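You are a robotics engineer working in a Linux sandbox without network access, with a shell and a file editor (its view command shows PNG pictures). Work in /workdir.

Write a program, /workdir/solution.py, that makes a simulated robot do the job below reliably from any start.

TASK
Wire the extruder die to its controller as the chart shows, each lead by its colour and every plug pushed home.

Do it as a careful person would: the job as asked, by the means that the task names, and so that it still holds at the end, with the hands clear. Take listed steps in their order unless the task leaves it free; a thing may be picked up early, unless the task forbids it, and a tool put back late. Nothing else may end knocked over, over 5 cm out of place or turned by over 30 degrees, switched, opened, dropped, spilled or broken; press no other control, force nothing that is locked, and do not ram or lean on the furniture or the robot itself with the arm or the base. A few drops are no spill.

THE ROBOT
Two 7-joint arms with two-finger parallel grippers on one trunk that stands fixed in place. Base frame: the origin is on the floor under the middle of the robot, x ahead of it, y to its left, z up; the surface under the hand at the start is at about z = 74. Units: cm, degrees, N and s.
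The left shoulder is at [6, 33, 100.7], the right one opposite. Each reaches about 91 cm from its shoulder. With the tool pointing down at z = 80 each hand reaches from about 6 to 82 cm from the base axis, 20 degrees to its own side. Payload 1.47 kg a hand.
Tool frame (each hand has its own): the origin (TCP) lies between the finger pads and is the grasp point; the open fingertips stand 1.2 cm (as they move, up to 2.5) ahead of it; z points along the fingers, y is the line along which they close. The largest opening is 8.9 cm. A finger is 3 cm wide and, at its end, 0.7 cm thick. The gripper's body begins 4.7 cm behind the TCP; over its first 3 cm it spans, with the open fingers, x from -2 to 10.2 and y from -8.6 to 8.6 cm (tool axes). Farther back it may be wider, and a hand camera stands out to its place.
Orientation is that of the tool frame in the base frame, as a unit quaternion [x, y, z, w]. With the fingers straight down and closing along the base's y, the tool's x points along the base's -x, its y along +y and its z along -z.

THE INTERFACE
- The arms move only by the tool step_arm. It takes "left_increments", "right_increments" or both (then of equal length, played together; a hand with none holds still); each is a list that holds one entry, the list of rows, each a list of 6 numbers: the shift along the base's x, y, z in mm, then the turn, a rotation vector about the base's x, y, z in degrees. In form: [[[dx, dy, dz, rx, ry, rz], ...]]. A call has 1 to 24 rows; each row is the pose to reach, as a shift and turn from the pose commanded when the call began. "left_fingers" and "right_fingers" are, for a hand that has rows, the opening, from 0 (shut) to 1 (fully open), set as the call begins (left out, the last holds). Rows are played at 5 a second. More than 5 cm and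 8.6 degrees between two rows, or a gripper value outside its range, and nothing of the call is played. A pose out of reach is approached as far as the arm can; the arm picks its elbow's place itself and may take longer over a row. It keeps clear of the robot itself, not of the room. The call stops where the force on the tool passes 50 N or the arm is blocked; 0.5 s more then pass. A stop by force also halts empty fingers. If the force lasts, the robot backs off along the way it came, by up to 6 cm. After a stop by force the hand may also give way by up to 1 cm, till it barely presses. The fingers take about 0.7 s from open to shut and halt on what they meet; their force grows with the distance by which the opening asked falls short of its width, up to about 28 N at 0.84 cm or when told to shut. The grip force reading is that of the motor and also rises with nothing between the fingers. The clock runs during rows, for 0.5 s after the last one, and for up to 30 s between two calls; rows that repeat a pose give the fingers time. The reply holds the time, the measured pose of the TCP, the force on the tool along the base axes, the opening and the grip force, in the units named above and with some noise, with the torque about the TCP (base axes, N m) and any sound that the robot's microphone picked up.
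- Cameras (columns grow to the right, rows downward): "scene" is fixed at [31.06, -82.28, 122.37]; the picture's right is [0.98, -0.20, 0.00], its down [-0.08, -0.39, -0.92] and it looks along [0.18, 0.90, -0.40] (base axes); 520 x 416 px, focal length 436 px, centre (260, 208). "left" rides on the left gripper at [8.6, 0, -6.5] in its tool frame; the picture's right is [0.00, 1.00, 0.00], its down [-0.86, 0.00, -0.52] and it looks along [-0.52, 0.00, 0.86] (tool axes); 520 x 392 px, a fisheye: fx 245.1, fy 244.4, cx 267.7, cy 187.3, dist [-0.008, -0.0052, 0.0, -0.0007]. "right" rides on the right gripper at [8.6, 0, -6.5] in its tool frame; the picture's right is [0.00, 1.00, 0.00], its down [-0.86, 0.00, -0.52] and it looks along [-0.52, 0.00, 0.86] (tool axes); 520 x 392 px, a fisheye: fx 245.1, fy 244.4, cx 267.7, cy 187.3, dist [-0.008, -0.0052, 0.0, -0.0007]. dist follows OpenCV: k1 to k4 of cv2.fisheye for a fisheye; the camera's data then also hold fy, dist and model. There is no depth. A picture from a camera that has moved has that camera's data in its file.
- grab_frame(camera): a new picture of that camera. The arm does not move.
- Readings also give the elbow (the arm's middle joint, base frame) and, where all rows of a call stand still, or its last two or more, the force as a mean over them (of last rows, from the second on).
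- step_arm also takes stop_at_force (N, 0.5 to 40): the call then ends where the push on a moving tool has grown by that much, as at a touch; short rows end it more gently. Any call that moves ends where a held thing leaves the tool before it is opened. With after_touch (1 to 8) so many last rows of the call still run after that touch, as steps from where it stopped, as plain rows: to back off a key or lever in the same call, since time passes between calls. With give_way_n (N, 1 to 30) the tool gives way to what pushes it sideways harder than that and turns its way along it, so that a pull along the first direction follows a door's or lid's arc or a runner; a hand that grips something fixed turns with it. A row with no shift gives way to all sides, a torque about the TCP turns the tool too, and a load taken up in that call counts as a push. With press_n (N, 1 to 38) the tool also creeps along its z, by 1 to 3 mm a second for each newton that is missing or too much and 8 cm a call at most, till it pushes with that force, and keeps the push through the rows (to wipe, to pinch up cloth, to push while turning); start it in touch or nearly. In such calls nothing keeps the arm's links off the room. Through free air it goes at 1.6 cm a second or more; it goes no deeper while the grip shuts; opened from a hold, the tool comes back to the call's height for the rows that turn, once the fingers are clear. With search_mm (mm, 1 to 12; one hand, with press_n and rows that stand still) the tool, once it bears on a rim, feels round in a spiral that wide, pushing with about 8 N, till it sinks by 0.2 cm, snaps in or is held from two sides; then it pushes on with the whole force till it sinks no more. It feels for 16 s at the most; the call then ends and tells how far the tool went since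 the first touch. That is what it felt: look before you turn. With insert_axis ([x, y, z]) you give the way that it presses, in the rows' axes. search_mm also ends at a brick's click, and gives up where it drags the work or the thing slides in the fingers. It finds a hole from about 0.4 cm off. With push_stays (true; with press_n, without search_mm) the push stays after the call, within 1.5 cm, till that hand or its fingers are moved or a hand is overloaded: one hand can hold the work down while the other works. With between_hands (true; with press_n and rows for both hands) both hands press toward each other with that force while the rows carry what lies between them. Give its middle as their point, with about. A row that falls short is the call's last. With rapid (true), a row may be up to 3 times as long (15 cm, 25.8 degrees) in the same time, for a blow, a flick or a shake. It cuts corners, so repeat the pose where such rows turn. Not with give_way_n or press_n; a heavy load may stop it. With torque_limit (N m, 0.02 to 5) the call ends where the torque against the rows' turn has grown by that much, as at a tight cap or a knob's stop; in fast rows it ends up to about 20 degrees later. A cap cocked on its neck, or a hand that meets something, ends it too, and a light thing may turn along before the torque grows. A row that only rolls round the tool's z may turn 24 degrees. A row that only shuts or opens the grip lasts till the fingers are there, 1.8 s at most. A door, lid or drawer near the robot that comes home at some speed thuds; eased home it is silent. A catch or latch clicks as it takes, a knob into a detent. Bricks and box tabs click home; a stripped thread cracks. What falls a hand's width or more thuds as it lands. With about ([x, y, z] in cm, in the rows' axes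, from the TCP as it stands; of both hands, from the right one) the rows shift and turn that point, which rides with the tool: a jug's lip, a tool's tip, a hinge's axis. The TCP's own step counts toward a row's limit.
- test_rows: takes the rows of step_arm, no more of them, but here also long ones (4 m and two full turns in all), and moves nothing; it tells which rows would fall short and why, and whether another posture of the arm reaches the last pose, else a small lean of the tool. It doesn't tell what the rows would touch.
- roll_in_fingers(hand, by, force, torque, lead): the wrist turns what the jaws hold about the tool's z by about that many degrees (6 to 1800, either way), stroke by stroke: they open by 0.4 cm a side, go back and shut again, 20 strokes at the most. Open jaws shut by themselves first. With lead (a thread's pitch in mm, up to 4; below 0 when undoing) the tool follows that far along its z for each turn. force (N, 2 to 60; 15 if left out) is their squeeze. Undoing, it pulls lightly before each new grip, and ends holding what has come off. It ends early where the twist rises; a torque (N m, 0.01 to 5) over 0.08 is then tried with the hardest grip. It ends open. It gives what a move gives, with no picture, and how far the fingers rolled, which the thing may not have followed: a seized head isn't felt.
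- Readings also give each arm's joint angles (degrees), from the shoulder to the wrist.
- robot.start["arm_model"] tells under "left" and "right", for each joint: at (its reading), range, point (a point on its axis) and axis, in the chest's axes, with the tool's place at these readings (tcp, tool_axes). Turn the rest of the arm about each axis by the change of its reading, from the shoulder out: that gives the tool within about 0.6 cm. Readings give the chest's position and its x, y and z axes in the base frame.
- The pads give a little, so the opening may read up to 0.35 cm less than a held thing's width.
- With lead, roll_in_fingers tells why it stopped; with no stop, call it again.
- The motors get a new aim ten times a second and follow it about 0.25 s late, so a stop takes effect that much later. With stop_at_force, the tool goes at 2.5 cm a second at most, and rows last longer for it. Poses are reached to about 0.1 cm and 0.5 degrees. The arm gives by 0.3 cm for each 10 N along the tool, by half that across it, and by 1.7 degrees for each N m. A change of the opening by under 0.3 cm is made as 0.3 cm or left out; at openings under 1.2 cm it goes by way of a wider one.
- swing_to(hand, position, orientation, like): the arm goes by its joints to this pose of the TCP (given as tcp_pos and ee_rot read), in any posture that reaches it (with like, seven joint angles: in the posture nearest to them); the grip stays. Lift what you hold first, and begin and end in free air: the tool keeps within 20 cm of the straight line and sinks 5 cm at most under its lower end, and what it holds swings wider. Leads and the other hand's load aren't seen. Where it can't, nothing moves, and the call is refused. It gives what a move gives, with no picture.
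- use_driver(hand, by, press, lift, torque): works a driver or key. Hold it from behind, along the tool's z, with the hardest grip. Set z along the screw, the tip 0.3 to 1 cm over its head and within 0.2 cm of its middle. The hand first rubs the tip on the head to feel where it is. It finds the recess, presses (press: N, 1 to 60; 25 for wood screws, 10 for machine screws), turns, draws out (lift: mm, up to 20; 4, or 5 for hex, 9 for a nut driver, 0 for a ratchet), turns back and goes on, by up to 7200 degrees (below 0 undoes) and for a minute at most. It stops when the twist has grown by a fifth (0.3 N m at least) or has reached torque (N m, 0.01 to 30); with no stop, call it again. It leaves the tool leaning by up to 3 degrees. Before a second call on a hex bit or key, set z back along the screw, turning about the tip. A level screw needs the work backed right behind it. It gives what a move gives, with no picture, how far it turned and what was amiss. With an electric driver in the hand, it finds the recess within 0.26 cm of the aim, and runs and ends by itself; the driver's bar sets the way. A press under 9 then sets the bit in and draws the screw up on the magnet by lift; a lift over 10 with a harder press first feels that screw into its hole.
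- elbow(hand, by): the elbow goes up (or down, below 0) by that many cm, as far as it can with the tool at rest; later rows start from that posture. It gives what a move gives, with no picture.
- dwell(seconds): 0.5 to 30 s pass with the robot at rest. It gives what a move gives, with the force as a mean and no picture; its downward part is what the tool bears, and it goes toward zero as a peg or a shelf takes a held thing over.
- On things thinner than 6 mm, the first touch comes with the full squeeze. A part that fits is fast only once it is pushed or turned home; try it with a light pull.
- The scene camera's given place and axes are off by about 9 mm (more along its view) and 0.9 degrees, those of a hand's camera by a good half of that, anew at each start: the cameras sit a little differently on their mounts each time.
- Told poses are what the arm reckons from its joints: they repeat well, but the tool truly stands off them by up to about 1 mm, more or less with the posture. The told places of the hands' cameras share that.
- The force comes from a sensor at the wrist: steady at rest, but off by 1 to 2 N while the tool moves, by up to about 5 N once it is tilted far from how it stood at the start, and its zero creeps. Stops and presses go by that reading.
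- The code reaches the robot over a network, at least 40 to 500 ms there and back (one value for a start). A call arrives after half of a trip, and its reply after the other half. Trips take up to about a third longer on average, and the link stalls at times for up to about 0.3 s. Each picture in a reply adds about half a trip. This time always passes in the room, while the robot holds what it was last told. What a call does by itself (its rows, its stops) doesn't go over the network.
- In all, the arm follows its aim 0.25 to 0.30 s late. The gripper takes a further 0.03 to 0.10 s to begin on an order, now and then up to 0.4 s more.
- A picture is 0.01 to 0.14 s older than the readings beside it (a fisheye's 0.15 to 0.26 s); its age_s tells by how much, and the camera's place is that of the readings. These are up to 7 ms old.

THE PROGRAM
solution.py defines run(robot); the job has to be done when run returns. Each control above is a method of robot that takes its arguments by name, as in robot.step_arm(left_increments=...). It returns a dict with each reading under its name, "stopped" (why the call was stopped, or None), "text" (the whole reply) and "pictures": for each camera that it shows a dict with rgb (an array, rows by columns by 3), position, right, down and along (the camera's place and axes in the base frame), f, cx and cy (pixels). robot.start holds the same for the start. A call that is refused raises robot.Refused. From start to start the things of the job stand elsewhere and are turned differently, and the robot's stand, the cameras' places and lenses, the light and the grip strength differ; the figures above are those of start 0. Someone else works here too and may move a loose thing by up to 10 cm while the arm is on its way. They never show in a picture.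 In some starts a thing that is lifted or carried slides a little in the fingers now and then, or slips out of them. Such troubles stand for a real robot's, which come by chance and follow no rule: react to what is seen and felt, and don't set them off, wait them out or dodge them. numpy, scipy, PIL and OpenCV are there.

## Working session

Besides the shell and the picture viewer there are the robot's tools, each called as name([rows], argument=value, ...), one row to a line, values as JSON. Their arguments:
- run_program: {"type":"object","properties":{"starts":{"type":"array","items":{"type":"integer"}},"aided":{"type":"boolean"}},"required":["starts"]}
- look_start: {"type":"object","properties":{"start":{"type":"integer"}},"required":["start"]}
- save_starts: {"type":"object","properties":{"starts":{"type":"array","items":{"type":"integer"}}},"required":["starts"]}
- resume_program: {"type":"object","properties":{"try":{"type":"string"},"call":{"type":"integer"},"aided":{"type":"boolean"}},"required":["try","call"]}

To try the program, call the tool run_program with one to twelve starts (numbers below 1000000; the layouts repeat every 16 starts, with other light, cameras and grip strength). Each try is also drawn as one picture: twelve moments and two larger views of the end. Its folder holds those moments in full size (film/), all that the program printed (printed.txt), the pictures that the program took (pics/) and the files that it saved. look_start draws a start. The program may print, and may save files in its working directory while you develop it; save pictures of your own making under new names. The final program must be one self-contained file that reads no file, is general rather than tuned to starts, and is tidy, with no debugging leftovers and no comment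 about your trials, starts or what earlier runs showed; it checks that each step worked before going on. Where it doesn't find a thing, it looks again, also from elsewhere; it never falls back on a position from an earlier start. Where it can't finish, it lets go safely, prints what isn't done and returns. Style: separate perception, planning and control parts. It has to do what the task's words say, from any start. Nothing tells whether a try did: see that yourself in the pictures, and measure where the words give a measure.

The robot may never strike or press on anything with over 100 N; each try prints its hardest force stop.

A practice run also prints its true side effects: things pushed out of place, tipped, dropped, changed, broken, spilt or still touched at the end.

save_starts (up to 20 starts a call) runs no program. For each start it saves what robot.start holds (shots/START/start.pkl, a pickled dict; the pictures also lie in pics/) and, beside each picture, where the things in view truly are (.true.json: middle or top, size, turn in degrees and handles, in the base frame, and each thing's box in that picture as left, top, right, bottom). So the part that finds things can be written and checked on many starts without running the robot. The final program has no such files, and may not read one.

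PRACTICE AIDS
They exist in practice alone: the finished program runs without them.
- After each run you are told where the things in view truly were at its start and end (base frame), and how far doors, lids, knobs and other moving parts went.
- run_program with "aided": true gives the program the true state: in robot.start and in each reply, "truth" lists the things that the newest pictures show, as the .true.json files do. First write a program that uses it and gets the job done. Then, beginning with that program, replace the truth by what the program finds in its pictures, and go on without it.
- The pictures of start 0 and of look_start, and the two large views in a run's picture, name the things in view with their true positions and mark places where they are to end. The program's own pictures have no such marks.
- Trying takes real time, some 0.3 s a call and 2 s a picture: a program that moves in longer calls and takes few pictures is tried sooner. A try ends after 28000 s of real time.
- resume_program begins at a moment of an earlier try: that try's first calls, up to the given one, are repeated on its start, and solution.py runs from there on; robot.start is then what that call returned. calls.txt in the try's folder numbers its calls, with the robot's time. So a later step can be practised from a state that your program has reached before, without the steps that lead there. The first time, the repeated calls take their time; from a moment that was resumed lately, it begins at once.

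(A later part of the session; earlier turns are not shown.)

run_program(starts=[160,161,162,163,164,229,166,167])

```text
start 160: the program ran to its end; ended at 565 s after 250 calls; force stops 0; side effects: none; picture: runs/040_start160/film.png
truly, at the start (base frame, cm): yellow lead middle [31.9, 10.9, 74.3]; yellow plug middle [30.3, 37.2, 74.6], turned 3.0 degrees; yellow plug middle [33.2, -15.4, 74.6], turned -179.0 degrees; red lead middle [32.9, 0.4, 74.4]; red plug middle [28.3, 26.3, 74.6], turned 7.0 degrees; red plug middle [34.7, -25.4, 74.6], turned -173.0 degrees; blue lead middle [32.3, -6.1, 74.2]; blue plug middle [27.7, 19.0, 74.6], turned 4.0 degrees; blue plug middle [38.6, -31.1, 74.6], turned -168.0 degrees; green lead middle [49.8, 12.0, 74.2]; green plug middle [48.0, 38.2, 74.6], turned 4.0 degrees; green plug middle [51.8, -14.2, 74.6], turned -176.0 degrees; black lead middle [38.8, -2.4, 74.2]; black plug middle [35.0, 23.4, 74.6], turned 9.0 degrees; black plug middle [42.8, -28.2, 74.6], turned -171.0 degrees; heater controller middle [62.8, -11.9, 81.2], turned -96.0 degrees
truly, at the end (base frame, cm): yellow lead middle [42.5, 3.3, 76.1]; yellow plug middle [54.2, 16.9, 78.9], turned -85.0 degrees; yellow plug middle [55.2, -11.2, 78.9], turned -96.0 degrees; red lead middle [43.5, 11.2, 76.4]; red plug middle [52.9, 28.8, 78.9], turned -84.0 degrees; red plug middle [55.3, -7.2, 78.9], turned -96.0 degrees; blue lead middle [43.1, -3.0, 76.3]; blue plug middle [54.3, 12.9, 78.9], turned -85.0 degrees; blue plug middle [54.1, -19.1, 78.9], turned -96.0 degrees; green lead middle [45.5, 4.6, 76.0]; green plug middle [53.4, 24.8, 78.9], turned -84.0 degrees; green plug middle [54.8, -15.1, 78.9], turned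 -96.0 degrees; black lead middle [43.0, 10.2, 76.1]; black plug middle [53.6, 20.9, 78.9], turned -85.0 degrees; black plug middle [55.8, -3.2, 78.9], turned -96.0 degrees; heater controller middle [62.8, -11.9, 81.2], turned -96.0 degrees
Trying again: something is under the fingers at the yellow plug.

start 161: the program ran to its end; ended at 594 s after 298 calls; force stops 0; side effects: none; picture: runs/040_start161/film.png
truly, at the start (base frame, cm): yellow lead middle [28.1, 1.8, 74.2]; yellow plug middle [31.4, 27.7, 74.6], turned -4.0 degrees; yellow plug middle [24.6, -24.4, 74.6], turned 172.0 degrees; red lead middle [30.4, 1.7, 74.3]; red plug middle [27.4, 27.4, 74.6], turned -1.0 degrees; red plug middle [31.9, -24.1, 74.6], turned -178.0 degrees; blue lead middle [43.5, 6.4, 74.2]; blue plug middle [39.5, 32.2, 74.6], turned 9.0 degrees; blue plug middle [47.5, -19.3, 74.6], turned -171.0 degrees; green lead middle [49.6, 1.9, 74.3]; green plug middle [46.5, 27.6, 74.6], turned 3.0 degrees; green plug middle [55.3, -23.7, 74.6], turned -171.0 degrees; black lead middle [49.8, 12.8, 74.3]; black plug middle [48.4, 38.7, 74.6], turned 5.0 degrees; black plug middle [54.2, -11.8, 74.6], turned -148.0 degrees; heater controller middle [64.8, -5.3, 81.2], turned -95.0 degrees
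truly, at the end (base frame, cm): yellow lead middle [42.3, 8.5, 76.3]; yellow plug middle [52.9, 19.3, 78.9], turned -86.0 degrees; yellow plug middle [57.2, -4.5, 78.9], turned -96.0 degrees; red lead middle [43.9, 12.6, 76.8]; red plug middle [51.8, 31.3, 78.9], turned -86.0 degrees; red plug middle [57.3, -0.5, 79.0], turned -95.0 degrees; blue lead middle [42.8, 2.2, 76.0]; blue plug middle [52.9, 15.3, 78.9], turned -86.0 degrees; blue plug middle [56.1, -12.4, 78.9], turned -96.0 degrees; green lead middle [44.5, 8.7, 76.0]; green plug middle [52.3, 27.3, 78.9], turned -86.0 degrees; green plug middle [56.8, -8.5, 78.9], turned -96.0 degrees; black lead middle [42.6, 14.2, 76.1]; black plug middle [52.4, 23.3, 78.9], turned -86.0 degrees; black plug middle [57.7, 3.5, 78.9], turned -95.0 degrees; heater controller middle [64.8, -5.3, 81.2], turned -96.0 degrees
Trying again: something is under the fingers at the black plug.

start 162: the program ran to its end; ended at 630 s after 300 calls; force stops 0; side effects: none; picture: runs/040_start162/film.png
truly, at the start (base frame, cm): yellow lead middle [36.1, 13.2, 74.2]; yellow plug middle [33.7, 39.2, 74.6], turned 5.0 degrees; yellow plug middle [38.6, -13.0, 74.6], turned -177.0 degrees; red lead middle [40.8, 20.2, 74.3]; red plug middle [45.8, 45.3, 74.6], turned -10.0 degrees; red plug middle [36.3, -4.6, 74.6], turned 179.0 degrees; blue lead middle [54.0, 12.4, 74.5]; blue plug middle [50.7, 38.7, 74.6], turned 12.0 degrees; blue plug middle [61.9, -12.1, 74.6], turned -169.0 degrees; green lead middle [61.2, 26.2, 74.3]; green plug middle [64.7, 52.1, 74.6], turned -8.0 degrees; green plug middle [55.3, 0.9, 74.6], turned 171.0 degrees; black lead middle [59.1, 24.0, 74.2]; black plug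 middle [58.4, 49.8, 74.6], turned -1.0 degrees; black plug middle [58.9, -1.9, 74.6], turned 165.0 degrees; extruder die middle [72.4, 35.9, 85.7], turned -97.0 degrees
truly, at the end (base frame, cm): yellow lead middle [52.4, 20.4, 76.2]; yellow plug middle [64.2, 32.9, 78.9], turned -96.0 degrees; yellow plug middle [65.3, 6.2, 78.9], turned -97.0 degrees; red lead middle [54.9, 28.1, 76.9]; red plug middle [65.6, 44.8, 78.9], turned -97.0 degrees; red plug middle [65.6, 10.3, 78.9], turned -98.0 degrees; blue lead middle [52.8, 13.4, 76.0]; blue plug middle [63.5, 29.0, 78.9], turned -97.0 degrees; blue plug middle [64.1, -1.6, 78.9], turned -97.0 degrees; green lead middle [56.2, 22.2, 76.0]; green plug middle [65.3, 40.9, 78.9], turned -97.0 degrees; green plug middle [64.8, 2.3, 78.9], turned -97.0 degrees; black lead middle [53.1, 27.0, 75.9]; black plug middle [64.5, 36.9, 78.9], turned -97.0 degrees; black plug middle [66.1, 14.2, 78.9], turned -97.0 degrees; heater controller middle [73.0, 5.3, 81.2], turned -97.0 degrees

start 163: the program ran to its end; ended at 518 s after 236 calls; force stops 0; side effects: none; picture: runs/040_start163/film.png
truly, at the start (base frame, cm): yellow lead middle [33.1, -2.7, 74.2]; yellow plug middle [28.2, 23.1, 74.6], turned 11.0 degrees; yellow plug middle [37.9, -28.6, 74.6], turned -169.0 degrees; red lead middle [42.3, 9.3, 74.2]; red plug middle [42.2, 35.4, 74.6], turned 0.0 degrees; red plug middle [42.4, -16.8, 74.6], turned -180.0 degrees; blue lead middle [46.7, 0.9, 74.2]; blue plug middle [45.5, 27.0, 74.6], turned 3.0 degrees; blue plug middle [48.1, -25.1, 74.6], turned -177.0 degrees; green lead middle [51.4, 4.7, 74.3]; green plug middle [50.7, 30.8, 74.6], turned 1.0 degrees; green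 plug middle [52.3, -21.2, 74.6], turned -177.0 degrees; black lead middle [54.0, 13.8, 74.3]; black plug middle [54.2, 39.3, 74.6], turned -2.0 degrees; black plug middle [53.1, -11.6, 74.6], turned -178.0 degrees; extruder die middle [69.2, 25.9, 85.7], turned -104.0 degrees
truly, at the end (base frame, cm): yellow lead middle [47.8, 9.1, 76.2]; yellow plug middle [60.7, 23.8, 78.9], turned -103.0 degrees; yellow plug middle [57.4, -7.1, 78.9], turned -87.0 degrees; red lead middle [51.7, 17.0, 77.5]; red plug middle [63.4, 35.6, 79.0], turned -104.0 degrees; red plug middle [57.0, -3.1, 78.9], turned -87.0 degrees; blue lead middle [48.7, 3.4, 76.0]; blue plug middle [59.5, 20.0, 78.9], turned -103.0 degrees; blue plug middle [57.6, -15.1, 78.9], turned -88.0 degrees; green lead middle [54.0, 10.9, 77.1]; green plug middle [62.6, 31.6, 78.9], turned -103.0 degrees; green plug middle [57.6, -11.0, 78.9], turned -88.0 degrees; black lead middle [48.3, 15.8, 75.8]; black plug middle [61.5, 27.8, 78.9], turned -104.0 degrees; black plug middle [56.9, 0.9, 78.9], turned -87.0 degrees; heater controller middle [65.2, -6.7, 81.2], turned -87.0 degrees

start 164: the program ran to its end; ended at 753 s after 295 calls; force stops 0; side effects: none; picture: runs/040_start164/film.png
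truly, at the start (base frame, cm): yellow lead middle [38.7, -5.5, 74.2]; yellow plug middle [43.0, 20.5, 74.6], turned -9.0 degrees; yellow plug middle [34.4, -31.4, 74.6], turned 171.0 degrees; red lead middle [42.7, 5.4, 74.3]; red plug middle [39.2, 31.3, 74.6], turned 8.0 degrees; red plug middle [46.1, -20.4, 74.6], turned -173.0 degrees; blue lead middle [54.2, -3.3, 74.4]; blue plug middle [50.2, 22.4, 74.6], turned 10.0 degrees; blue plug middle [59.1, -29.0, 74.6], turned -170.0 degrees; green lead middle [53.1, -6.0, 74.2]; green plug middle [55.6, 20.2, 74.6], turned -5.0 degrees; green plug middle [50.6, -32.2, 74.6], turned 174.0 degrees; black lead middle [57.6, 6.2, 74.2]; black plug middle [56.7, 32.3, 74.6], turned 6.0 degrees; black plug middle [57.9, -19.9, 74.6], turned -179.0 degrees; extruder die middle [70.5, 13.6, 85.7], turned -90.0 degrees
truly, at the end (base frame, cm): yellow lead middle [50.2, -3.2, 76.0]; yellow plug middle [62.8, 9.6, 78.9], turned -90.0 degrees; yellow plug middle [62.5, -15.7, 78.9], turned -85.0 degrees; red lead middle [51.2, 4.0, 76.5]; red plug middle [62.6, 21.6, 78.9], turned -90.0 degrees; red plug middle [62.0, -11.7, 78.9], turned -86.0 degrees; blue lead middle [52.3, -6.0, 76.4]; blue plug middle [62.5, 5.6, 78.9], turned -90.0 degrees; blue plug middle [62.9, -23.7, 78.9], turned -85.0 degrees; green lead middle [53.0, -1.4, 76.1]; green plug middle [62.7, 17.6, 78.9], turned -89.0 degrees; green plug middle [62.8, -19.6, 78.9], turned -86.0 degrees; black lead middle [51.2, 4.1, 76.1]; black plug middle [62.6, 13.6, 78.9], turned -90.0 degrees; black plug middle [61.6, -7.7, 78.9], turned -85.0 degrees; heater controller middle [70.2, -15.0, 81.2], turned -85.0 degrees

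start 229: the program ran to its end; ended at 682 s after 321 calls; force stops 0; side effects: none; picture: runs/040_start229/film.png
truly, at the start (base frame, cm): yellow lead middle [34.3, -0.1, 74.2]; yellow plug middle [37.8, 26.0, 74.6], turned -8.0 degrees; yellow plug middle [30.7, -26.2, 74.6], turned 172.0 degrees; red lead middle [41.8, -5.2, 74.2]; red plug middle [43.8, 20.8, 74.6], turned -4.0 degrees; red plug middle [39.9, -31.2, 74.6], turned 176.0 degrees; blue lead middle [48.7, 1.3, 74.4]; blue plug middle [46.6, 26.9, 74.6], turned 2.0 degrees; blue plug middle [50.8, -24.3, 74.6], turned -178.0 degrees; green lead middle [49.5, -4.8, 74.3]; green plug middle [51.5, 20.6, 74.6], turned -9.0 degrees; green plug middle [45.7, -29.8, 74.6], turned 168.0 degrees; black lead middle [53.9, -5.7, 74.2]; black plug middle [54.8, 20.3, 74.6], turned -2.0 degrees; black plug middle [53.1, -31.8, 74.6], turned 178.0 degrees; extruder die middle [68.0, 14.5, 85.7], turned -69.0 degrees
truly, at the end (base frame, cm): yellow lead middle [48.7, -4.3, 76.3]; yellow plug middle [62.3, 8.0, 78.9], turned -69.0 degrees; yellow plug middle [60.3, -15.9, 78.9], turned -86.0 degrees; red lead middle [47.4, 1.6, 76.2]; red plug middle [57.7, 19.1, 78.9], turned -69.0 degrees; red plug middle [59.9, -11.9, 78.8], turned -87.0 degrees; blue lead middle [50.3, -10.0, 76.2]; blue plug middle [63.6, 4.2, 78.9], turned -68.0 degrees; blue plug middle [60.5, -23.9, 78.9], turned -87.0 degrees; green lead middle [49.6, -3.5, 75.9]; green plug middle [59.4, 15.4, 78.9], turned -68.0 degrees; green plug middle [60.5, -19.9, 78.9], turned -87.0 degrees; black lead middle [48.9, -2.0, 76.1]; black plug middle [60.6, 11.6, 78.9], turned -68.0 degrees; black plug middle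 [59.7, -7.9, 78.9], turned -86.0 degrees; extruder die middle [68.0, 14.5, 85.7], turned -68.0 degrees

start 166: the program ran to its end; ended at 706 s after 296 calls; force stops 0; side effects: none; picture: runs/040_start166/film.png
truly, at the start (base frame, cm): yellow lead middle [29.5, -6.3, 74.2]; yellow plug middle [29.7, 20.0, 74.6], turned -1.0 degrees; yellow plug middle [29.2, -32.6, 74.6], turned 179.0 degrees; red lead middle [33.5, 2.6, 74.2]; red plug middle [29.6, 28.4, 74.6], turned 9.0 degrees; red plug middle [37.5, -23.2, 74.6], turned -171.0 degrees; blue lead middle [43.6, 9.3, 74.2]; blue plug middle [45.1, 35.3, 74.6], turned -3.0 degrees; blue plug middle [42.3, -16.7, 74.6], turned 177.0 degrees; green lead middle [48.7, 12.1, 74.4]; green plug middle [50.8, 38.3, 74.6], turned -5.0 degrees; green plug middle [47.4, -14.3, 74.6], turned 177.0 degrees; black lead middle [47.4, -2.7, 74.3]; black plug middle [51.2, 22.6, 74.6], turned -15.0 degrees; black plug middle [45.7, -28.5, 74.6], turned 177.0 degrees; extruder die middle [60.8, 23.3, 85.7], turned -85.0 degrees
truly, at the end (base frame, cm): yellow lead middle [41.3, 4.8, 76.2]; yellow plug middle [53.4, 18.6, 78.9], turned -85.0 degrees; yellow plug middle [54.0, -9.2, 78.9], turned -99.0 degrees; red lead middle [42.8, 11.6, 76.3]; red plug middle [52.0, 30.6, 78.9], turned -85.0 degrees; red plug middle [54.5, -5.2, 78.9], turned -99.0 degrees; blue lead middle [41.9, -0.5, 75.9]; blue plug middle [53.5, 14.6, 78.9], turned -85.0 degrees; blue plug middle [52.5, -17.0, 78.8], turned -100.0 degrees; green lead middle [44.2, 6.8, 76.0]; green plug middle [52.6, 26.6, 78.9], turned -85.0 degrees; green plug middle [53.4, -13.1, 78.9], turned -100.0 degrees; black lead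 middle [43.1, 9.7, 76.5]; black plug middle [52.9, 22.6, 78.9], turned -86.0 degrees; black plug middle [55.1, -1.3, 78.9], turned -98.0 degrees; heater controller middle [61.6, -10.5, 81.2], turned -99.0 degrees
Trying again: something is under the fingers at the green plug.
Trying again: something is under the fingers at the green plug.
Trying again: something is under the fingers at the green plug.

start 167: the program ran to its end; ended at 554 s after 277 calls; force stops 0; side effects: none; picture: runs/040_start167/film.png
truly, at the start (base frame, cm): yellow lead middle [39.9, -7.2, 74.2]; yellow plug middle [38.4, 19.0, 74.6], turned 3.0 degrees; yellow plug middle [41.5, -33.5, 74.6], turned -177.0 degrees; red lead middle [47.4, 1.2, 74.2]; red plug middle [47.0, 27.3, 74.6], turned 1.0 degrees; red plug middle [47.9, -24.9, 74.6], turned -179.0 degrees; blue lead middle [51.1, -0.1, 74.2]; blue plug middle [50.3, 25.9, 74.6], turned 2.0 degrees; blue plug middle [52.1, -26.1, 74.6], turned -178.0 degrees; green lead middle [57.2, 6.7, 74.2]; green plug middle [57.0, 33.0, 74.6], turned 1.0 degrees; green plug middle [57.5, -19.6, 74.6], turned -179.0 degrees; black lead middle [60.3, -0.8, 74.2]; black plug middle [60.8, 25.3, 74.6], turned -1.0 degrees; black plug middle [60.0, -26.9, 74.6], turned 179.0 degrees
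truly, at the end (base frame, cm): yellow lead middle [51.8, 5.1, 76.2]; yellow plug middle [63.5, 18.1, 78.9], turned -95.0 degrees; yellow plug middle [64.8, -8.7, 78.9], turned -94.0 degrees; red lead middle [54.1, 13.0, 76.4]; red plug middle [64.3, 30.1, 78.9], turned -96.0 degrees; red plug middle [64.9, -4.7, 78.9], turned -95.0 degrees; blue lead middle [52.7, 0.0, 75.9]; blue plug middle [62.9, 14.1, 78.9], turned -95.0 degrees; blue plug middle [63.9, -16.6, 78.9], turned -95.0 degrees; green lead middle [55.0, 7.0, 76.2]; green plug middle [64.2, 26.0, 78.9], turned -95.0 degrees; green plug middle [64.5, -12.7, 78.9], turned -95.0 degrees; black lead middle [54.1, 7.8, 76.4]; black plug middle [63.6, 22.1, 78.9], turned -95.0 degrees; black plug middle [65.2, -0.7, 78.9], turned -93.0 degrees; heater controller middle [72.5, -9.3, 81.2], turned -94.0 degrees
```

```bash
cd /workdir && cmp solution.py bak/final_040.py && echo same && cat dev/depth.py && echo "166 53.4 18.6 54.0 -9.2 52.0 30.6 54.5 -5.2 53.5 14.6 52.5 -17.0 52.6 26.6 53.4 -13.1 52.9 22.6 55.1 -1.3" | python3 dev/depth.py; ls runs/040_start166; ls runs/040_start166/pics | tail -8; tail -30 runs/040_start166/printed.txt
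```

```text
same
# per line: start, then x y of die,ctrl plugs for yellow red blue green black
import sys,numpy as np
back=np.array([.7,.925,.95,.7,.925]); want=([3,0,4,1,2],[2,1,4,3,0])
for l in sys.stdin:
    v=l.split()
    if not v: continue
    P=np.array(v[1:],float).reshape(5,2,2); o=v[0]
    for b in (0,1):
        p=P[:,b]; best=None
        for yaw in np.radians(np.arange(-30,30,.1)):
            n=np.array([np.cos(yaw),np.sin(yaw)]); r=np.array([n[1],-n[0]])
            e=np.stack([p@n+back,p@r-4*np.array(want[b])],1); e-=np.median(e,0)
            if best is None or np.abs(e).sum()<np.abs(best).sum(): best=e
        o+='  %s out %.2f aside %.2f'%('die ctl'.split()[b],-best[:,0].min(),np.abs(best[:,1]).max())
    print(o)
166  die out 0.02 aside 0.05  ctl out 0.03 aside 0.05
calls.txt
film
film.png
pics
printed.txt
solution.py
333_left.json
333_left.png
335_left.json
335_left.png
338_right.json
338_right.png
340_right.json
340_right.png
Trying again: something is under the fingers at the green plug.
Trying again: something is under the fingers at the green plug.
Trying again: something is under the fingers at the green plug.
```

run_program(starts=[168,169,170,171,172,237,174,175])

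```text
start 168: the program ran to its end; ended at 591 s after 275 calls; force stops 0; side effects: none; picture: runs/041_start168/film.png
truly, at the start (base frame, cm): yellow lead middle [33.7, 8.4, 74.2]; yellow plug middle [34.5, 34.7, 74.6], turned -2.0 degrees; yellow plug middle [32.9, -17.9, 74.6], turned 178.0 degrees; red lead middle [38.7, 0.9, 74.3]; red plug middle [33.8, 26.5, 74.6], turned 11.0 degrees; red plug middle [43.6, -24.7, 74.6], turned -169.0 degrees; blue lead middle [45.5, 15.2, 74.2]; blue plug middle [45.6, 41.2, 74.6], turned 0.0 degrees; blue plug middle [45.4, -10.9, 74.6], turned 180.0 degrees; green lead middle [55.0, 18.3, 74.3]; green plug middle [58.1, 43.9, 74.6], turned -8.0 degrees; green plug middle [51.6, -7.2, 74.6], turned 175.0 degrees; black lead middle [54.7, 6.3, 74.2]; black plug middle [54.4, 31.5, 74.6], turned -9.0 degrees; black plug middle [54.8, -18.9, 74.6], turned -180.0 degrees; heater controller middle [68.2, -3.1, 81.2], turned -79.0 degrees
truly, at the end (base frame, cm): yellow lead middle [49.4, 10.5, 76.2]; yellow plug middle [60.9, 23.8, 78.9], turned -93.0 degrees; yellow plug middle [60.7, -4.5, 78.9], turned -79.0 degrees; red lead middle [51.2, 16.1, 76.8]; red plug middle [61.4, 35.8, 78.9], turned -93.0 degrees; red plug middle [59.7, -0.6, 78.9], turned -80.0 degrees; blue lead middle [50.7, 3.0, 76.0]; blue plug middle [60.4, 19.8, 78.9], turned -93.0 degrees; blue plug middle [61.9, -12.4, 78.9], turned -79.0 degrees; green lead middle [53.0, 11.4, 76.4]; green plug middle [61.3, 31.7, 78.9], turned -92.0 degrees; green plug middle [61.4, -8.4, 78.9], turned -80.0 degrees; black lead middle [50.4, 15.2, 76.2]; black plug middle [60.9, 27.8, 78.9], turned -94.0 degrees; black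 plug middle [58.9, 3.3, 78.9], turned -79.0 degrees; heater controller middle [68.2, -3.1, 81.2], turned -79.0 degrees

start 169: the program ran to its end; ended at 675 s after 300 calls; force stops 0; side effects: none; picture: runs/041_start169/film.png
truly, at the start (base frame, cm): yellow lead middle [30.1, 14.5, 74.2]; yellow plug middle [27.0, 40.6, 74.6], turned 7.0 degrees; yellow plug middle [33.1, -11.6, 74.6], turned -173.0 degrees; red lead middle [49.8, 20.5, 74.5]; red plug middle [46.8, 45.9, 74.6], turned 1.0 degrees; red plug middle [52.5, -4.9, 74.6], turned 177.0 degrees; blue lead middle [48.2, 17.9, 74.2]; blue plug middle [54.2, 43.2, 74.6], turned -13.0 degrees; blue plug middle [42.3, -7.5, 74.6], turned 167.0 degrees; green lead middle [45.8, 8.3, 74.3]; green plug middle [45.3, 34.6, 74.6], turned 0.0 degrees; green plug middle [45.6, -18.0, 74.6], turned -180.0 degrees; black lead middle [51.6, 8.4, 74.4]; black plug middle [51.4, 34.3, 74.8], turned 7.0 degrees; black plug middle [50.3, -17.5, 74.6], turned 179.0 degrees; heater controller middle [62.3, -8.7, 81.2], turned -90.0 degrees
truly, at the end (base frame, cm): yellow lead middle [44.0, 5.1, 76.2]; yellow plug middle [58.2, 16.8, 78.9], turned -88.0 degrees; yellow plug middle [54.6, -8.7, 78.9], turned -90.0 degrees; red lead middle [45.6, 11.8, 76.1]; red plug middle [57.3, 28.7, 78.9], turned -87.0 degrees; red plug middle [54.4, -4.7, 78.9], turned -91.0 degrees; blue lead middle [45.1, -0.1, 76.4]; blue plug middle [58.1, 12.7, 78.9], turned -87.0 degrees; blue plug middle [54.3, -16.7, 78.9], turned -90.0 degrees; green lead middle [46.2, 6.6, 76.2]; green plug middle [57.8, 24.7, 78.9], turned -87.0 degrees; green plug middle [54.6, -12.7, 78.9], turned -91.0 degrees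; black lead middle [45.2, 7.6, 76.1]; black plug middle [57.7, 20.7, 78.9], turned -87.0 degrees; black plug middle [54.4, -0.7, 78.9], turned -89.0 degrees; heater controller middle [62.3, -8.7, 81.2], turned -90.0 degrees

start 170: the program ran to its end; ended at 588 s after 282 calls; force stops 0; side effects: none; picture: runs/041_start170/film.png
truly, at the start (base frame, cm): yellow lead middle [48.4, 12.0, 74.2]; yellow plug middle [48.7, 38.3, 74.6], turned -1.0 degrees; yellow plug middle [48.1, -14.3, 74.6], turned 179.0 degrees; red lead middle [44.5, 6.4, 74.2]; red plug middle [45.4, 32.4, 74.6], turned -2.0 degrees; red plug middle [43.5, -19.7, 74.6], turned 178.0 degrees; blue lead middle [59.7, 23.1, 74.3]; blue plug middle [61.2, 48.9, 74.6], turned -4.0 degrees; blue plug middle [61.2, -2.7, 74.6], turned -169.0 degrees; green lead middle [57.9, 5.2, 74.3]; green plug middle [62.7, 29.9, 74.6], turned -21.0 degrees; green plug middle [54.8, -20.1, 74.6], turned 171.0 degrees; black lead middle [64.6, 5.3, 74.2]; black plug middle [66.6, 31.3, 74.6], turned -4.0 degrees; black plug middle [62.8, -20.7, 74.6], turned 176.0 degrees
truly, at the end (base frame, cm): yellow lead middle [58.2, 13.6, 76.2]; yellow plug middle [72.6, 27.7, 78.9], turned -75.0 degrees; yellow plug middle [68.0, -0.1, 78.9], turned -87.0 degrees; red lead middle [58.0, 20.6, 76.5]; red plug middle [69.1, 39.2, 78.9], turned -75.0 degrees; red plug middle [67.6, 3.9, 78.9], turned -87.0 degrees; blue lead middle [60.1, 8.2, 76.0]; blue plug middle [73.4, 23.8, 78.8], turned -74.0 degrees; blue plug middle [68.2, -8.0, 78.9], turned -88.0 degrees; green lead middle [60.6, 14.7, 76.2]; green plug middle [70.4, 35.4, 78.9], turned -74.0 degrees; green plug middle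 [68.2, -4.0, 78.9], turned -88.0 degrees; black lead middle [57.4, 18.5, 75.9]; black plug middle [71.3, 31.5, 78.9], turned -75.0 degrees; black plug middle [67.4, 7.9, 78.9], turned -87.0 degrees; heater controller middle [75.7, 0.3, 81.2], turned -87.0 degrees

start 171: the program ran to its end; ended at 1009 s after 476 calls; force stops 0; side effects: none; picture: runs/041_start171/film.png
truly, at the start (base frame, cm): yellow lead middle [38.0, -7.8, 74.2]; yellow plug middle [36.5, 18.5, 74.6], turned 3.0 degrees; yellow plug middle [39.5, -34.0, 74.6], turned -177.0 degrees; red lead middle [43.1, 11.8, 74.2]; red plug middle [44.9, 37.8, 74.6], turned -4.0 degrees; red plug middle [41.3, -14.3, 74.6], turned 176.0 degrees; blue lead middle [50.8, -4.8, 74.3]; blue plug middle [47.0, 21.0, 74.7], turned 9.0 degrees; blue plug middle [54.5, -30.6, 74.6], turned -172.0 degrees; green lead middle [46.9, 3.1, 74.2]; green plug middle [51.6, 28.9, 74.6], turned -10.0 degrees; green plug middle [42.2, -22.8, 74.6], turned 170.0 degrees; black lead middle [56.0, 7.6, 74.2]; black plug middle [58.7, 33.6, 74.6], turned -6.0 degrees; black plug middle [53.5, -18.3, 74.6], turned 174.0 degrees; heater controller middle [65.6, -15.1, 81.2], turned -88.0 degrees
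truly, at the end (base frame, cm): yellow lead middle [46.4, -1.5, 76.2]; yellow plug middle [59.3, 11.3, 78.9], turned -91.0 degrees; yellow plug middle [57.9, -15.4, 78.9], turned -87.0 degrees; red lead middle [48.5, 6.6, 76.2]; red plug middle [59.4, 23.3, 78.9], turned -91.0 degrees; red plug middle [57.5, -11.3, 78.9], turned -89.0 degrees; blue lead middle [47.9, -7.5, 75.8]; blue plug middle [59.0, 7.3, 78.8], turned -92.0 degrees; blue plug middle [58.0, -23.3, 78.9], turned -88.0 degrees; green lead middle [49.6, 0.5, 76.8]; green plug middle [59.5, 19.3, 78.9], turned -91.0 degrees; green plug middle [58.1, -19.3, 78.9], turned -89.0 degrees; black lead middle [49.1, 7.6, 76.3]; black plug middle [59.2, 15.3, 78.9], turned -92.0 degrees; black plug middle [57.4, -7.4, 78.9], turned -87.0 degrees; heater controller middle [65.6, -15.1, 81.2], turned -88.0 degrees
Trying again: the black plug didn't go into the controller.

start 172: the program ran to its end; ended at 696 s after 359 calls; force stops 0; side effects: none; picture: runs/041_start172/film.png
truly, at the start (base frame, cm): yellow lead middle [26.5, 9.3, 74.2]; yellow plug middle [25.2, 35.5, 74.6], turned 3.0 degrees; yellow plug middle [27.8, -17.0, 74.6], turned -177.0 degrees; red lead middle [41.7, 26.9, 74.4]; red plug middle [45.7, 52.3, 74.6], turned -9.0 degrees; red plug middle [38.8, 1.3, 74.6], turned 175.0 degrees; blue lead middle [44.2, 19.6, 74.3]; blue plug middle [46.5, 45.1, 74.6], turned -4.0 degrees; blue plug middle [42.2, -6.0, 74.6], turned 175.0 degrees; green lead middle [42.9, 9.0, 74.4]; green plug middle [47.1, 34.2, 74.6], turned -12.0 degrees; green plug middle [38.3, -16.2, 74.6], turned 168.0 degrees; black lead middle [51.3, 9.1, 74.2]; black plug middle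 [50.6, 35.1, 74.6], turned 2.0 degrees; black plug middle [52.1, -17.0, 74.6], turned -178.0 degrees; heater controller middle [60.9, 1.7, 81.2], turned -96.0 degrees
truly, at the end (base frame, cm): yellow lead middle [40.1, 14.5, 76.4]; yellow plug middle [53.0, 24.2, 78.9], turned -92.0 degrees; yellow plug middle [53.2, 2.5, 78.9], turned -95.0 degrees; red lead middle [41.8, 22.6, 76.3]; red plug middle [53.2, 36.3, 78.9], turned -92.0 degrees; red plug middle [53.4, 6.5, 78.9], turned -96.0 degrees; blue lead middle [41.6, 10.8, 76.0]; blue plug middle [52.6, 20.2, 78.9], turned -92.0 degrees; blue plug middle [52.1, -5.4, 78.9], turned -97.0 degrees; green lead middle [42.6, 16.3, 76.5]; green plug middle [53.3, 32.2, 78.9], turned -92.0 degrees; green plug middle [52.8, -1.5, 78.9], turned -96.0 degrees; black lead middle [46.4, 13.8, 76.3]; black plug middle [52.9, 28.3, 78.9], turned 88.0 degrees; black plug middle [53.8, 10.4, 78.9], turned -94.0 degrees; heater controller middle [60.9, 1.7, 81.2], turned -96.0 degrees

start 237: the program ran to its end; ended at 703 s after 275 calls; force stops 0; side effects: none; picture: runs/041_start237/film.png
truly, at the start (base frame, cm): yellow lead middle [38.8, 8.4, 74.2]; yellow plug middle [36.7, 34.6, 74.6], turned 5.0 degrees; yellow plug middle [40.9, -17.9, 74.6], turned -175.0 degrees; red lead middle [51.3, -0.3, 74.4]; red plug middle [46.7, 25.2, 74.6], turned 13.0 degrees; red plug middle [57.9, -25.3, 74.6], turned -158.0 degrees; blue lead middle [56.2, 20.1, 74.3]; blue plug middle [55.2, 46.1, 74.6], turned 3.0 degrees; blue plug middle [57.5, -5.9, 75.0], turned -175.0 degrees; green lead middle [51.9, 2.4, 74.2]; green plug middle [53.3, 28.7, 74.6], turned -3.0 degrees; green plug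 middle [49.7, -23.7, 74.6], turned 178.0 degrees; black lead middle [57.1, 0.3, 74.2]; black plug middle [60.4, 26.0, 74.6], turned -7.0 degrees; black plug middle [53.6, -25.2, 74.6], turned -180.0 degrees; extruder die middle [71.9, 26.9, 85.7], turned -97.0 degrees
truly, at the end (base frame, cm): yellow lead middle [51.8, 11.2, 76.2]; yellow plug middle [63.8, 23.8, 78.9], turned -96.0 degrees; yellow plug middle [64.4, -3.6, 78.9], turned -101.0 degrees; red lead middle [56.4, 17.1, 76.1]; red plug middle [65.0, 35.7, 78.9], turned -96.0 degrees; red plug middle [65.0, 0.3, 78.9], turned -101.0 degrees; blue lead middle [53.3, 7.1, 76.1]; blue plug middle [63.0, 19.9, 78.8], turned -98.0 degrees; blue plug middle [62.6, -11.4, 78.9], turned -102.0 degrees; green lead middle [55.5, 12.4, 76.0]; green plug middle [64.8, 31.7, 78.9], turned -96.0 degrees; green plug middle [63.6, -7.5, 78.9], turned -102.0 degrees; black lead middle [54.9, 13.6, 76.6]; black plug middle [64.0, 27.8, 78.9], turned -96.0 degrees; black plug middle [65.8, 4.2, 78.9], turned -101.0 degrees; heater controller middle [72.0, -5.1, 81.2], turned -101.0 degrees

start 174: the program ran to its end; ended at 549 s after 237 calls; force stops 0; side effects: none; picture: runs/041_start174/film.png
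truly, at the start (base frame, cm): yellow lead middle [39.0, -3.8, 74.3]; yellow plug middle [34.6, 22.1, 74.6], turned 10.0 degrees; yellow plug middle [43.5, -29.7, 74.6], turned -170.0 degrees; red lead middle [44.6, -11.9, 74.2]; red plug middle [48.5, 13.9, 74.6], turned -9.0 degrees; red plug middle [40.7, -37.7, 74.6], turned 171.0 degrees; blue lead middle [56.0, -3.7, 74.4]; blue plug middle [51.5, 20.8, 74.6], turned -5.0 degrees; blue plug middle [60.0, -28.4, 74.6], turned 168.0 degrees; green lead middle [56.3, -2.9, 74.3]; green plug middle [56.7, 23.3, 74.6], turned -1.0 degrees; green plug middle [56.2, -28.9, 74.6], turned -177.0 degrees; black lead middle [54.5, -9.8, 74.3]; black plug middle [59.4, 15.6, 74.6], turned -4.0 degrees; black plug middle [49.1, -35.2, 74.6], turned 169.0 degrees
truly, at the end (base frame, cm): yellow lead middle [56.4, -4.5, 76.4]; yellow plug middle [67.8, 9.6, 78.9], turned -91.0 degrees; yellow plug middle [66.8, -21.5, 78.9], turned -87.0 degrees; red lead middle [58.1, 1.2, 76.5]; red plug middle [67.7, 21.5, 78.8], turned -89.0 degrees; red plug middle [66.4, -17.5, 78.9], turned -87.0 degrees; blue lead middle [57.2, -11.6, 76.5]; blue plug middle [67.5, 5.5, 78.9], turned -90.0 degrees; blue plug middle [67.0, -29.4, 78.9], turned -88.0 degrees; green lead middle [60.7, -4.1, 76.6]; green plug middle [67.9, 17.5, 78.9], turned -90.0 degrees; green plug middle [67.0, -25.4, 78.9], turned -88.0 degrees; black lead middle [56.3, -2.5, 75.8]; black plug middle [67.6, 13.5, 78.9], turned -90.0 degrees; black plug middle [66.1, -13.6, 78.9], turned -85.0 degrees; heater controller middle [74.5, -21.1, 81.2], turned -87.0 degrees

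start 175: the program ran to its end; ended at 748 s after 353 calls; force stops 0; side effects: none; picture: runs/041_start175/film.png
truly, at the start (base frame, cm): yellow lead middle [34.1, -2.1, 74.2]; yellow plug middle [29.1, 23.7, 74.6], turned 11.0 degrees; yellow plug middle [39.1, -27.9, 74.6], turned -169.0 degrees; red lead middle [40.1, -3.1, 74.2]; red plug middle [37.3, 22.8, 74.6], turned 6.0 degrees; red plug middle [42.8, -29.0, 74.6], turned -174.0 degrees; blue lead middle [51.2, 16.1, 74.4]; blue plug middle [47.1, 40.8, 74.6], turned 0.0 degrees; blue plug middle [51.8, -8.7, 74.7], turned 170.0 degrees; green lead middle [51.0, -5.8, 74.2]; green plug middle [46.3, 20.0, 74.6], turned 9.0 degrees; green plug middle [55.8, -31.5, 74.6], turned -170.0 degrees; black lead middle [50.8, 5.6, 74.4]; black plug middle [50.2, 31.4, 74.6], turned 3.0 degrees; black plug middle [50.1, -20.0, 74.6], turned -176.0 degrees; extruder die middle [64.9, 16.5, 85.7], turned -99.0 degrees
truly, at the end (base frame, cm): yellow lead middle [44.3, -0.3, 75.8]; yellow plug middle [56.7, 13.7, 78.9], turned -98.0 degrees; yellow plug middle [55.4, -14.4, 78.9], turned -88.0 degrees; red lead middle [48.4, 6.1, 76.1]; red plug middle [58.3, 25.6, 78.9], turned -98.0 degrees; red plug middle [55.0, -10.4, 78.9], turned -88.0 degrees; blue lead middle [48.3, -1.8, 76.7]; blue plug middle [55.9, 9.8, 78.9], turned -99.0 degrees; blue plug middle [55.4, -22.3, 78.9], turned -90.0 degrees; green lead middle [48.5, 1.7, 76.0]; green plug middle [57.9, 21.6, 78.9], turned -98.0 degrees; green plug middle [55.6, -18.4, 78.9], turned -88.0 degrees; black lead middle [47.7, 1.3, 75.9]; black plug middle [57.1, 17.7, 78.9], turned -97.0 degrees; black plug middle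 [54.8, -6.4, 78.9], turned -87.0 degrees; heater controller middle [63.1, -14.1, 81.2], turned -88.0 degrees
Trying again: the fingers closed to 0.00 cm at the blue plug.
```

```bash
cd /workdir && python3 dev/depth.py <<'E'
168 60.9 23.8 60.7 -4.5 61.4 35.8 59.7 -0.6 60.4 19.8 61.9 -12.4 61.3 31.7 61.4 -8.4 60.9 27.8 58.9 3.3
169 58.2 16.8 54.6 -8.7 57.3 28.7 54.4 -4.7 58.1 12.7 54.3 -16.7 57.8 24.7 54.6 -12.7 57.7 20.7 54.4 -0.7
170 72.6 27.7 68.0 -0.1 69.1 39.2 67.6 3.9 73.4 23.8 68.2 -8.0 70.4 35.4 68.2 -4.0 71.3 31.5 67.4 7.9
171 59.3 11.3 57.9 -15.4 59.4 23.3 57.5 -11.3 59.0 7.3 58.0 -23.3 59.5 19.3 58.1 -19.3 59.2 15.3 57.4 -7.4
172 53.0 24.2 53.2 2.5 53.2 36.3 53.4 6.5 52.6 20.2 52.1 -5.4 53.3 32.2 52.8 -1.5 52.9 28.3 53.8 10.4
237 63.8 23.8 64.4 -3.6 65.0 35.7 65.0 0.3 63.0 19.9 62.6 -11.4 64.8 31.7 63.6 -7.5 64.0 27.8 65.8 4.2
174 67.8 9.6 66.8 -21.5 67.7 21.5 66.4 -17.5 67.5 5.5 67.0 -29.4 67.9 17.5 67.0 -25.4 67.6 13.5 66.1 -13.6
175 56.7 13.7 55.4 -14.4 58.3 25.6 55.0 -10.4 55.9 9.8 55.4 -22.3 57.9 21.6 55.6 -18.4 57.1 17.7 54.8 -6.4
E
sed -n 1,140p solution.py; ls runs/041_start172/pics | tail -20; cat runs/041_start172/printed.txt | tail; ls runs/041_start172/film
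```

```text
168  die out 0.06 aside 0.08  ctl out 0.06 aside 0.02
169  die out 0.02 aside 0.08  ctl out 0.02 aside 0.00
170  die out 0.00 aside 0.02  ctl out 0.02 aside 0.08
171  die out 0.03 aside 0.00  ctl out 0.04 aside 0.10
172  die out 0.02 aside 0.09  ctl out 0.02 aside 0.08
237  die out 0.02 aside 0.04  ctl out 0.03 aside 0.08
174  die out 0.02 aside 0.10  ctl out 0.02 aside 0.09
175  die out 0.02 aside 0.02  ctl out 0.09 aside 0.09
"""Wire the extruder die to its controller as the chart shows.

Units are cm and degrees in the robot's base frame. The file has four parts:
geometry, perception (pictures in, places out), planning (places in, poses out)
and control (the only part that talks to the robot).
"""
import contextlib
import functools
import itertools
from dataclasses import dataclass, field, replace

import cv2
import numpy as np
from scipy import ndimage
from scipy.optimize import least_squares, minimize
from scipy.spatial import cKDTree
from scipy.spatial.transform import Rotation


# ----------------------------------------------------------------------------
# Sizes of the equipment
# ----------------------------------------------------------------------------
BENCH_Z = 74.0              # rough; each hand feels for the true height
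SOCKET_HEIGHT = 4.9         # above the bench
SOCKET_PITCH = 4.0
SOCKETS = 5
BOX_WIDTH, BOX_DEPTH, BOX_HEIGHT = 23.0, 13.0, 14.4
TOP_HEIGHT, TOP_SETBACK = 24.0, 2.2     # the die's barrel and sensor
LEAD_LENGTH = 52.0

BODY_LENGTH, BODY_HEIGHT, BODY_ROUNDING = 2.8, 1.2, 0.22
RELIEF_LENGTH, RELIEF_RADII = 1.05, (0.39, 0.27)
CABLE_RADIUS = 0.22
CATCH_DEPTH = 0.37          # a plug meets its socket's catch this far short of home


@dataclass(frozen=True)
class PlugType:
    width: float            # of the body
    pin: float              # length of the metal part
    hole: float             # area of its socket's mouth
    flat: bool              # it fits only with its broad side up


BARREL = PlugType(1.3, 0.95, 0.33, False)
JACK = PlugType(1.3, 1.4, 0.16, False)
BLADE = PlugType(1.6, 0.9, 0.73, True)
PLUG_TYPES = {"red": BARREL, "black": BARREL, "green": JACK, "yellow": JACK, "blue": BLADE}
COLOURS = tuple(PLUG_TYPES)


# ----------------------------------------------------------------------------
# Geometry
# ----------------------------------------------------------------------------
UP = np.array([0.0, 0.0, 1.0])


def distance(first, second):
    return np.linalg.norm(np.subtract(first, second), axis=-1)


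def heading(yaw):
    return np.array([np.cos(np.radians(yaw)), np.sin(np.radians(yaw)), 0.0])


def yaw_of(direction):
    return np.degrees(np.arctan2(direction[1], direction[0]))


def wrap(angle):
    return (angle + 180.0) % 360.0 - 180.0


def attitude(yaw, pitch=0.0, roll=0.0):
    """Axes with x along the heading and raised by pitch, then rolled about x."""
    return Rotation.from_euler("ZYX", [yaw, -pitch, roll], degrees=True).as_matrix()


def tool_axes(yaw, lean=0.0, roll=0.0):
    """Fingers down and the camera at the back; lean swings the fingertips ahead."""
    return attitude(yaw, 0.0, roll) @ attitude(0.0, lean) @ np.diag([-1.0, 1.0, -1.0])


@dataclass(frozen=True)
class Pose:
    at: np.ndarray
    axes: np.ndarray

    def to_world(self, points):
        return np.asarray(points) @ self.axes.T + self.at

    def to_local(self, points):
        return (np.asarray(points) - self.at) @ self.axes

    def carrying(self, local):
        """A pose given in this one's frame, in the base frame."""
        return Pose(self.to_world(local.at), self.axes @ local.axes)

    def inverse(self):
        return Pose(-self.at @ self.axes, self.axes.T)

    def shifted(self, by):
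        return Pose(self.at + by, self.axes)

    def turn_to(self, other):
        return Rotation.from_matrix(other.axes @ self.axes.T).as_rotvec(degrees=True)

    def toward(self, other, share):
        turn = Rotation.from_rotvec(self.turn_to(other) * share, degrees=True).as_matrix()
        return Pose(self.at + (other.at - self.at) * share, turn @ self.axes)


def poses_along(waypoints, stride, turn=8.0):
    """Poses from the first waypoint (left out) through the others, in steps of limited size."""
    poses = []
    for start, end in zip(waypoints, waypoints[1:]):
        count = 1 + int(max(distance(start.at, end.at) / stride, np.linalg.norm(start.turn_to(end)) / turn))
        poses += [start.toward(end, k / count) for k in range(1, count + 1)]
    return poses


def grid(us, vs):
    return np.meshgrid(np.asarray(us, float), np.asarray(vs, float))


def steps(low, high, step):
    return np.arange(low, high + step / 2, step)


@dataclass(frozen=True)
class View:
    """A hand camera's picture, with the camera's pose (axes: right, down, along)."""
    rgb: np.ndarray
    pose: Pose
    focal: np.ndarray
    centre: np.ndarray
    dist: np.ndarray

    @staticmethod
    def of(picture):
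364_left.json
364_left.png
365_right.json
365_right.png
367_right.json
367_right.png
380_left.json
380_left.png
383_right.json
383_right.png
385_left.json
385_left.png
398_left.json
398_left.png
400_left.json
400_left.png
403_right.json
403_right.png
405_right.json
405_right.png
00_0s.png
01_24s.png
02_58s.png
03_85s.png
04_111s.png
05_160s.png
06_209s.png
07_294s.png
08_367s.png
09_455s.png
10_633s.png
11_696s.png
```

View /workdir/runs/041_start172/film.png

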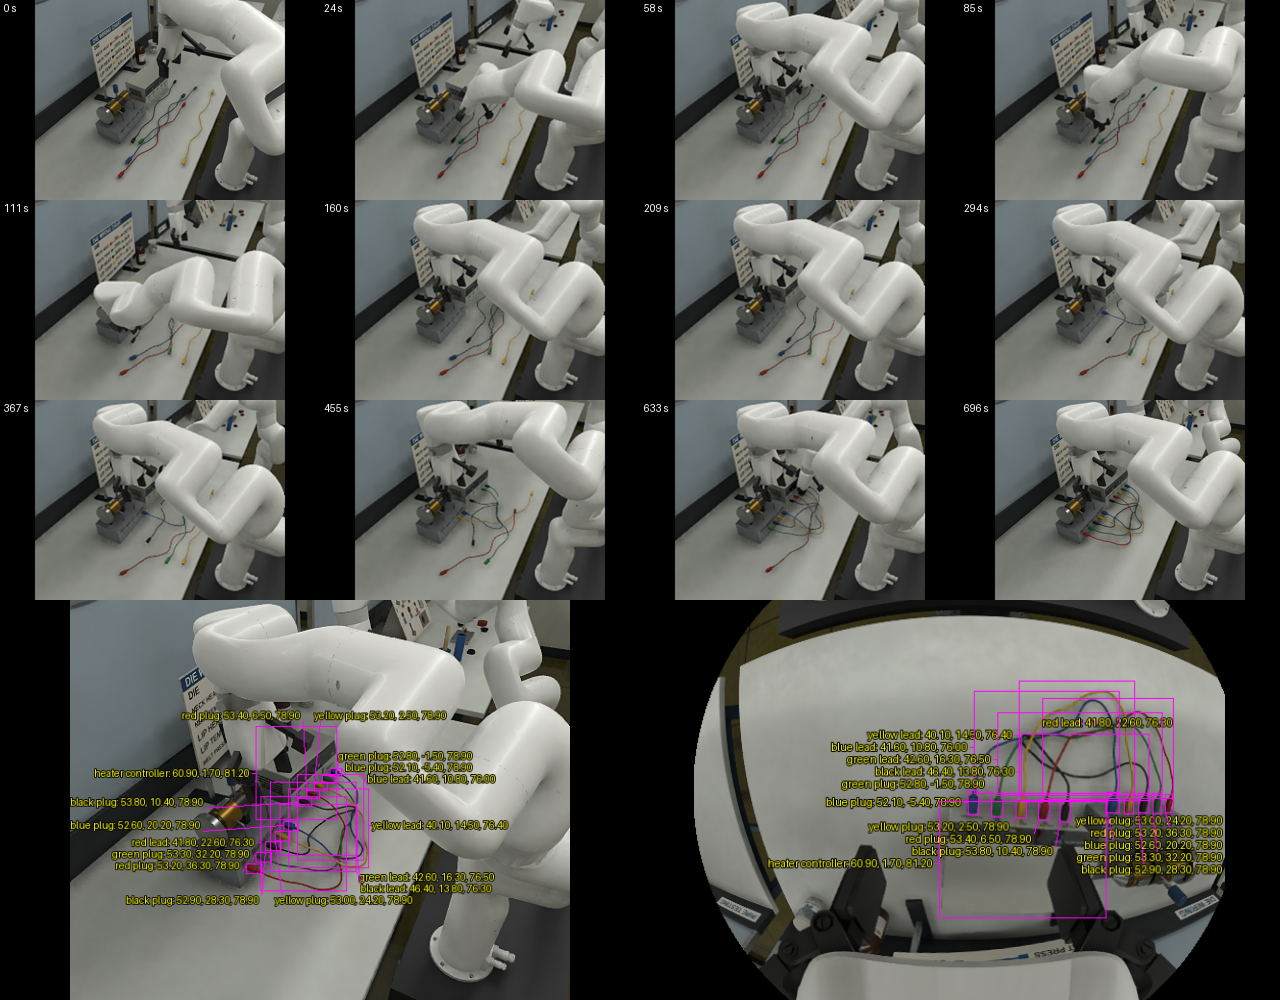

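```bash
cd /workdir && python3 - <<'E'
from PIL import Image
fs=['runs/041_start172/pics/398_left.png','runs/041_start172/pics/400_left.png','runs/041_start172/pics/403_right.png','runs/041_start172/pics/405_right.png']
im=Image.new('RGB',(1560,1176))
for i,f in enumerate(fs):
    im.paste(Image.open(f).convert('RGB').resize((780,588),Image.LANCZOS),((i%2)*780,(i//2)*588))
im.save('/tmp/end172.png')
E
grep -n -i "chart" solution.py; python3 dev/lint.py solution.py; for s in 168 169 170 171 172 237 174 175; do echo "== $s"; cat runs/041_start$s/printed.txt; done; for s in 160 161 162 163 164 229 166 167; do echo "== $s"; cat runs/040_start$s/printed.txt; done
```

```text
1:"""Wire the extruder die to its controller as the chart shows.
686:# Perception: the chart and the sockets' labels
735:def read_chart(view):
755:    chart = {}
760:        chart[colour] = [lettering(ink_of(cv2.remap(grey, at, None, cv2.INTER_CUBIC))) for at in pixels]
761:    return chart if all(line is not None for lines in chart.values() for line in lines) else None
796:    """Which socket of a box each colour's line of the chart names."""
1607:        """Read the chart, and match its two columns of names with the labels on the boxes."""
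1614:            chart = read_chart(station.arm.look().remounted(station.arm.mount))
1615:            if chart is None:
1617:            names = [{colour: chart[colour][column] for colour in COLOURS} for column in (0, 1)]
1626:        raise Setback("the chart couldn't be read")
== 168
== 169
== 170
== 171
Trying again: the black plug didn't go into the controller.
== 172
== 237
== 174
== 175
Trying again: the fingers closed to 0.00 cm at the blue plug.
== 160
Trying again: something is under the fingers at the yellow plug.
== 161
Trying again: something is under the fingers at the black plug.
== 162
== 163
== 164
== 229
== 166
Trying again: something is under the fingers at the green plug.
Trying again: something is under the fingers at the green plug.
Trying again: something is under the fingers at the green plug.
== 167
```

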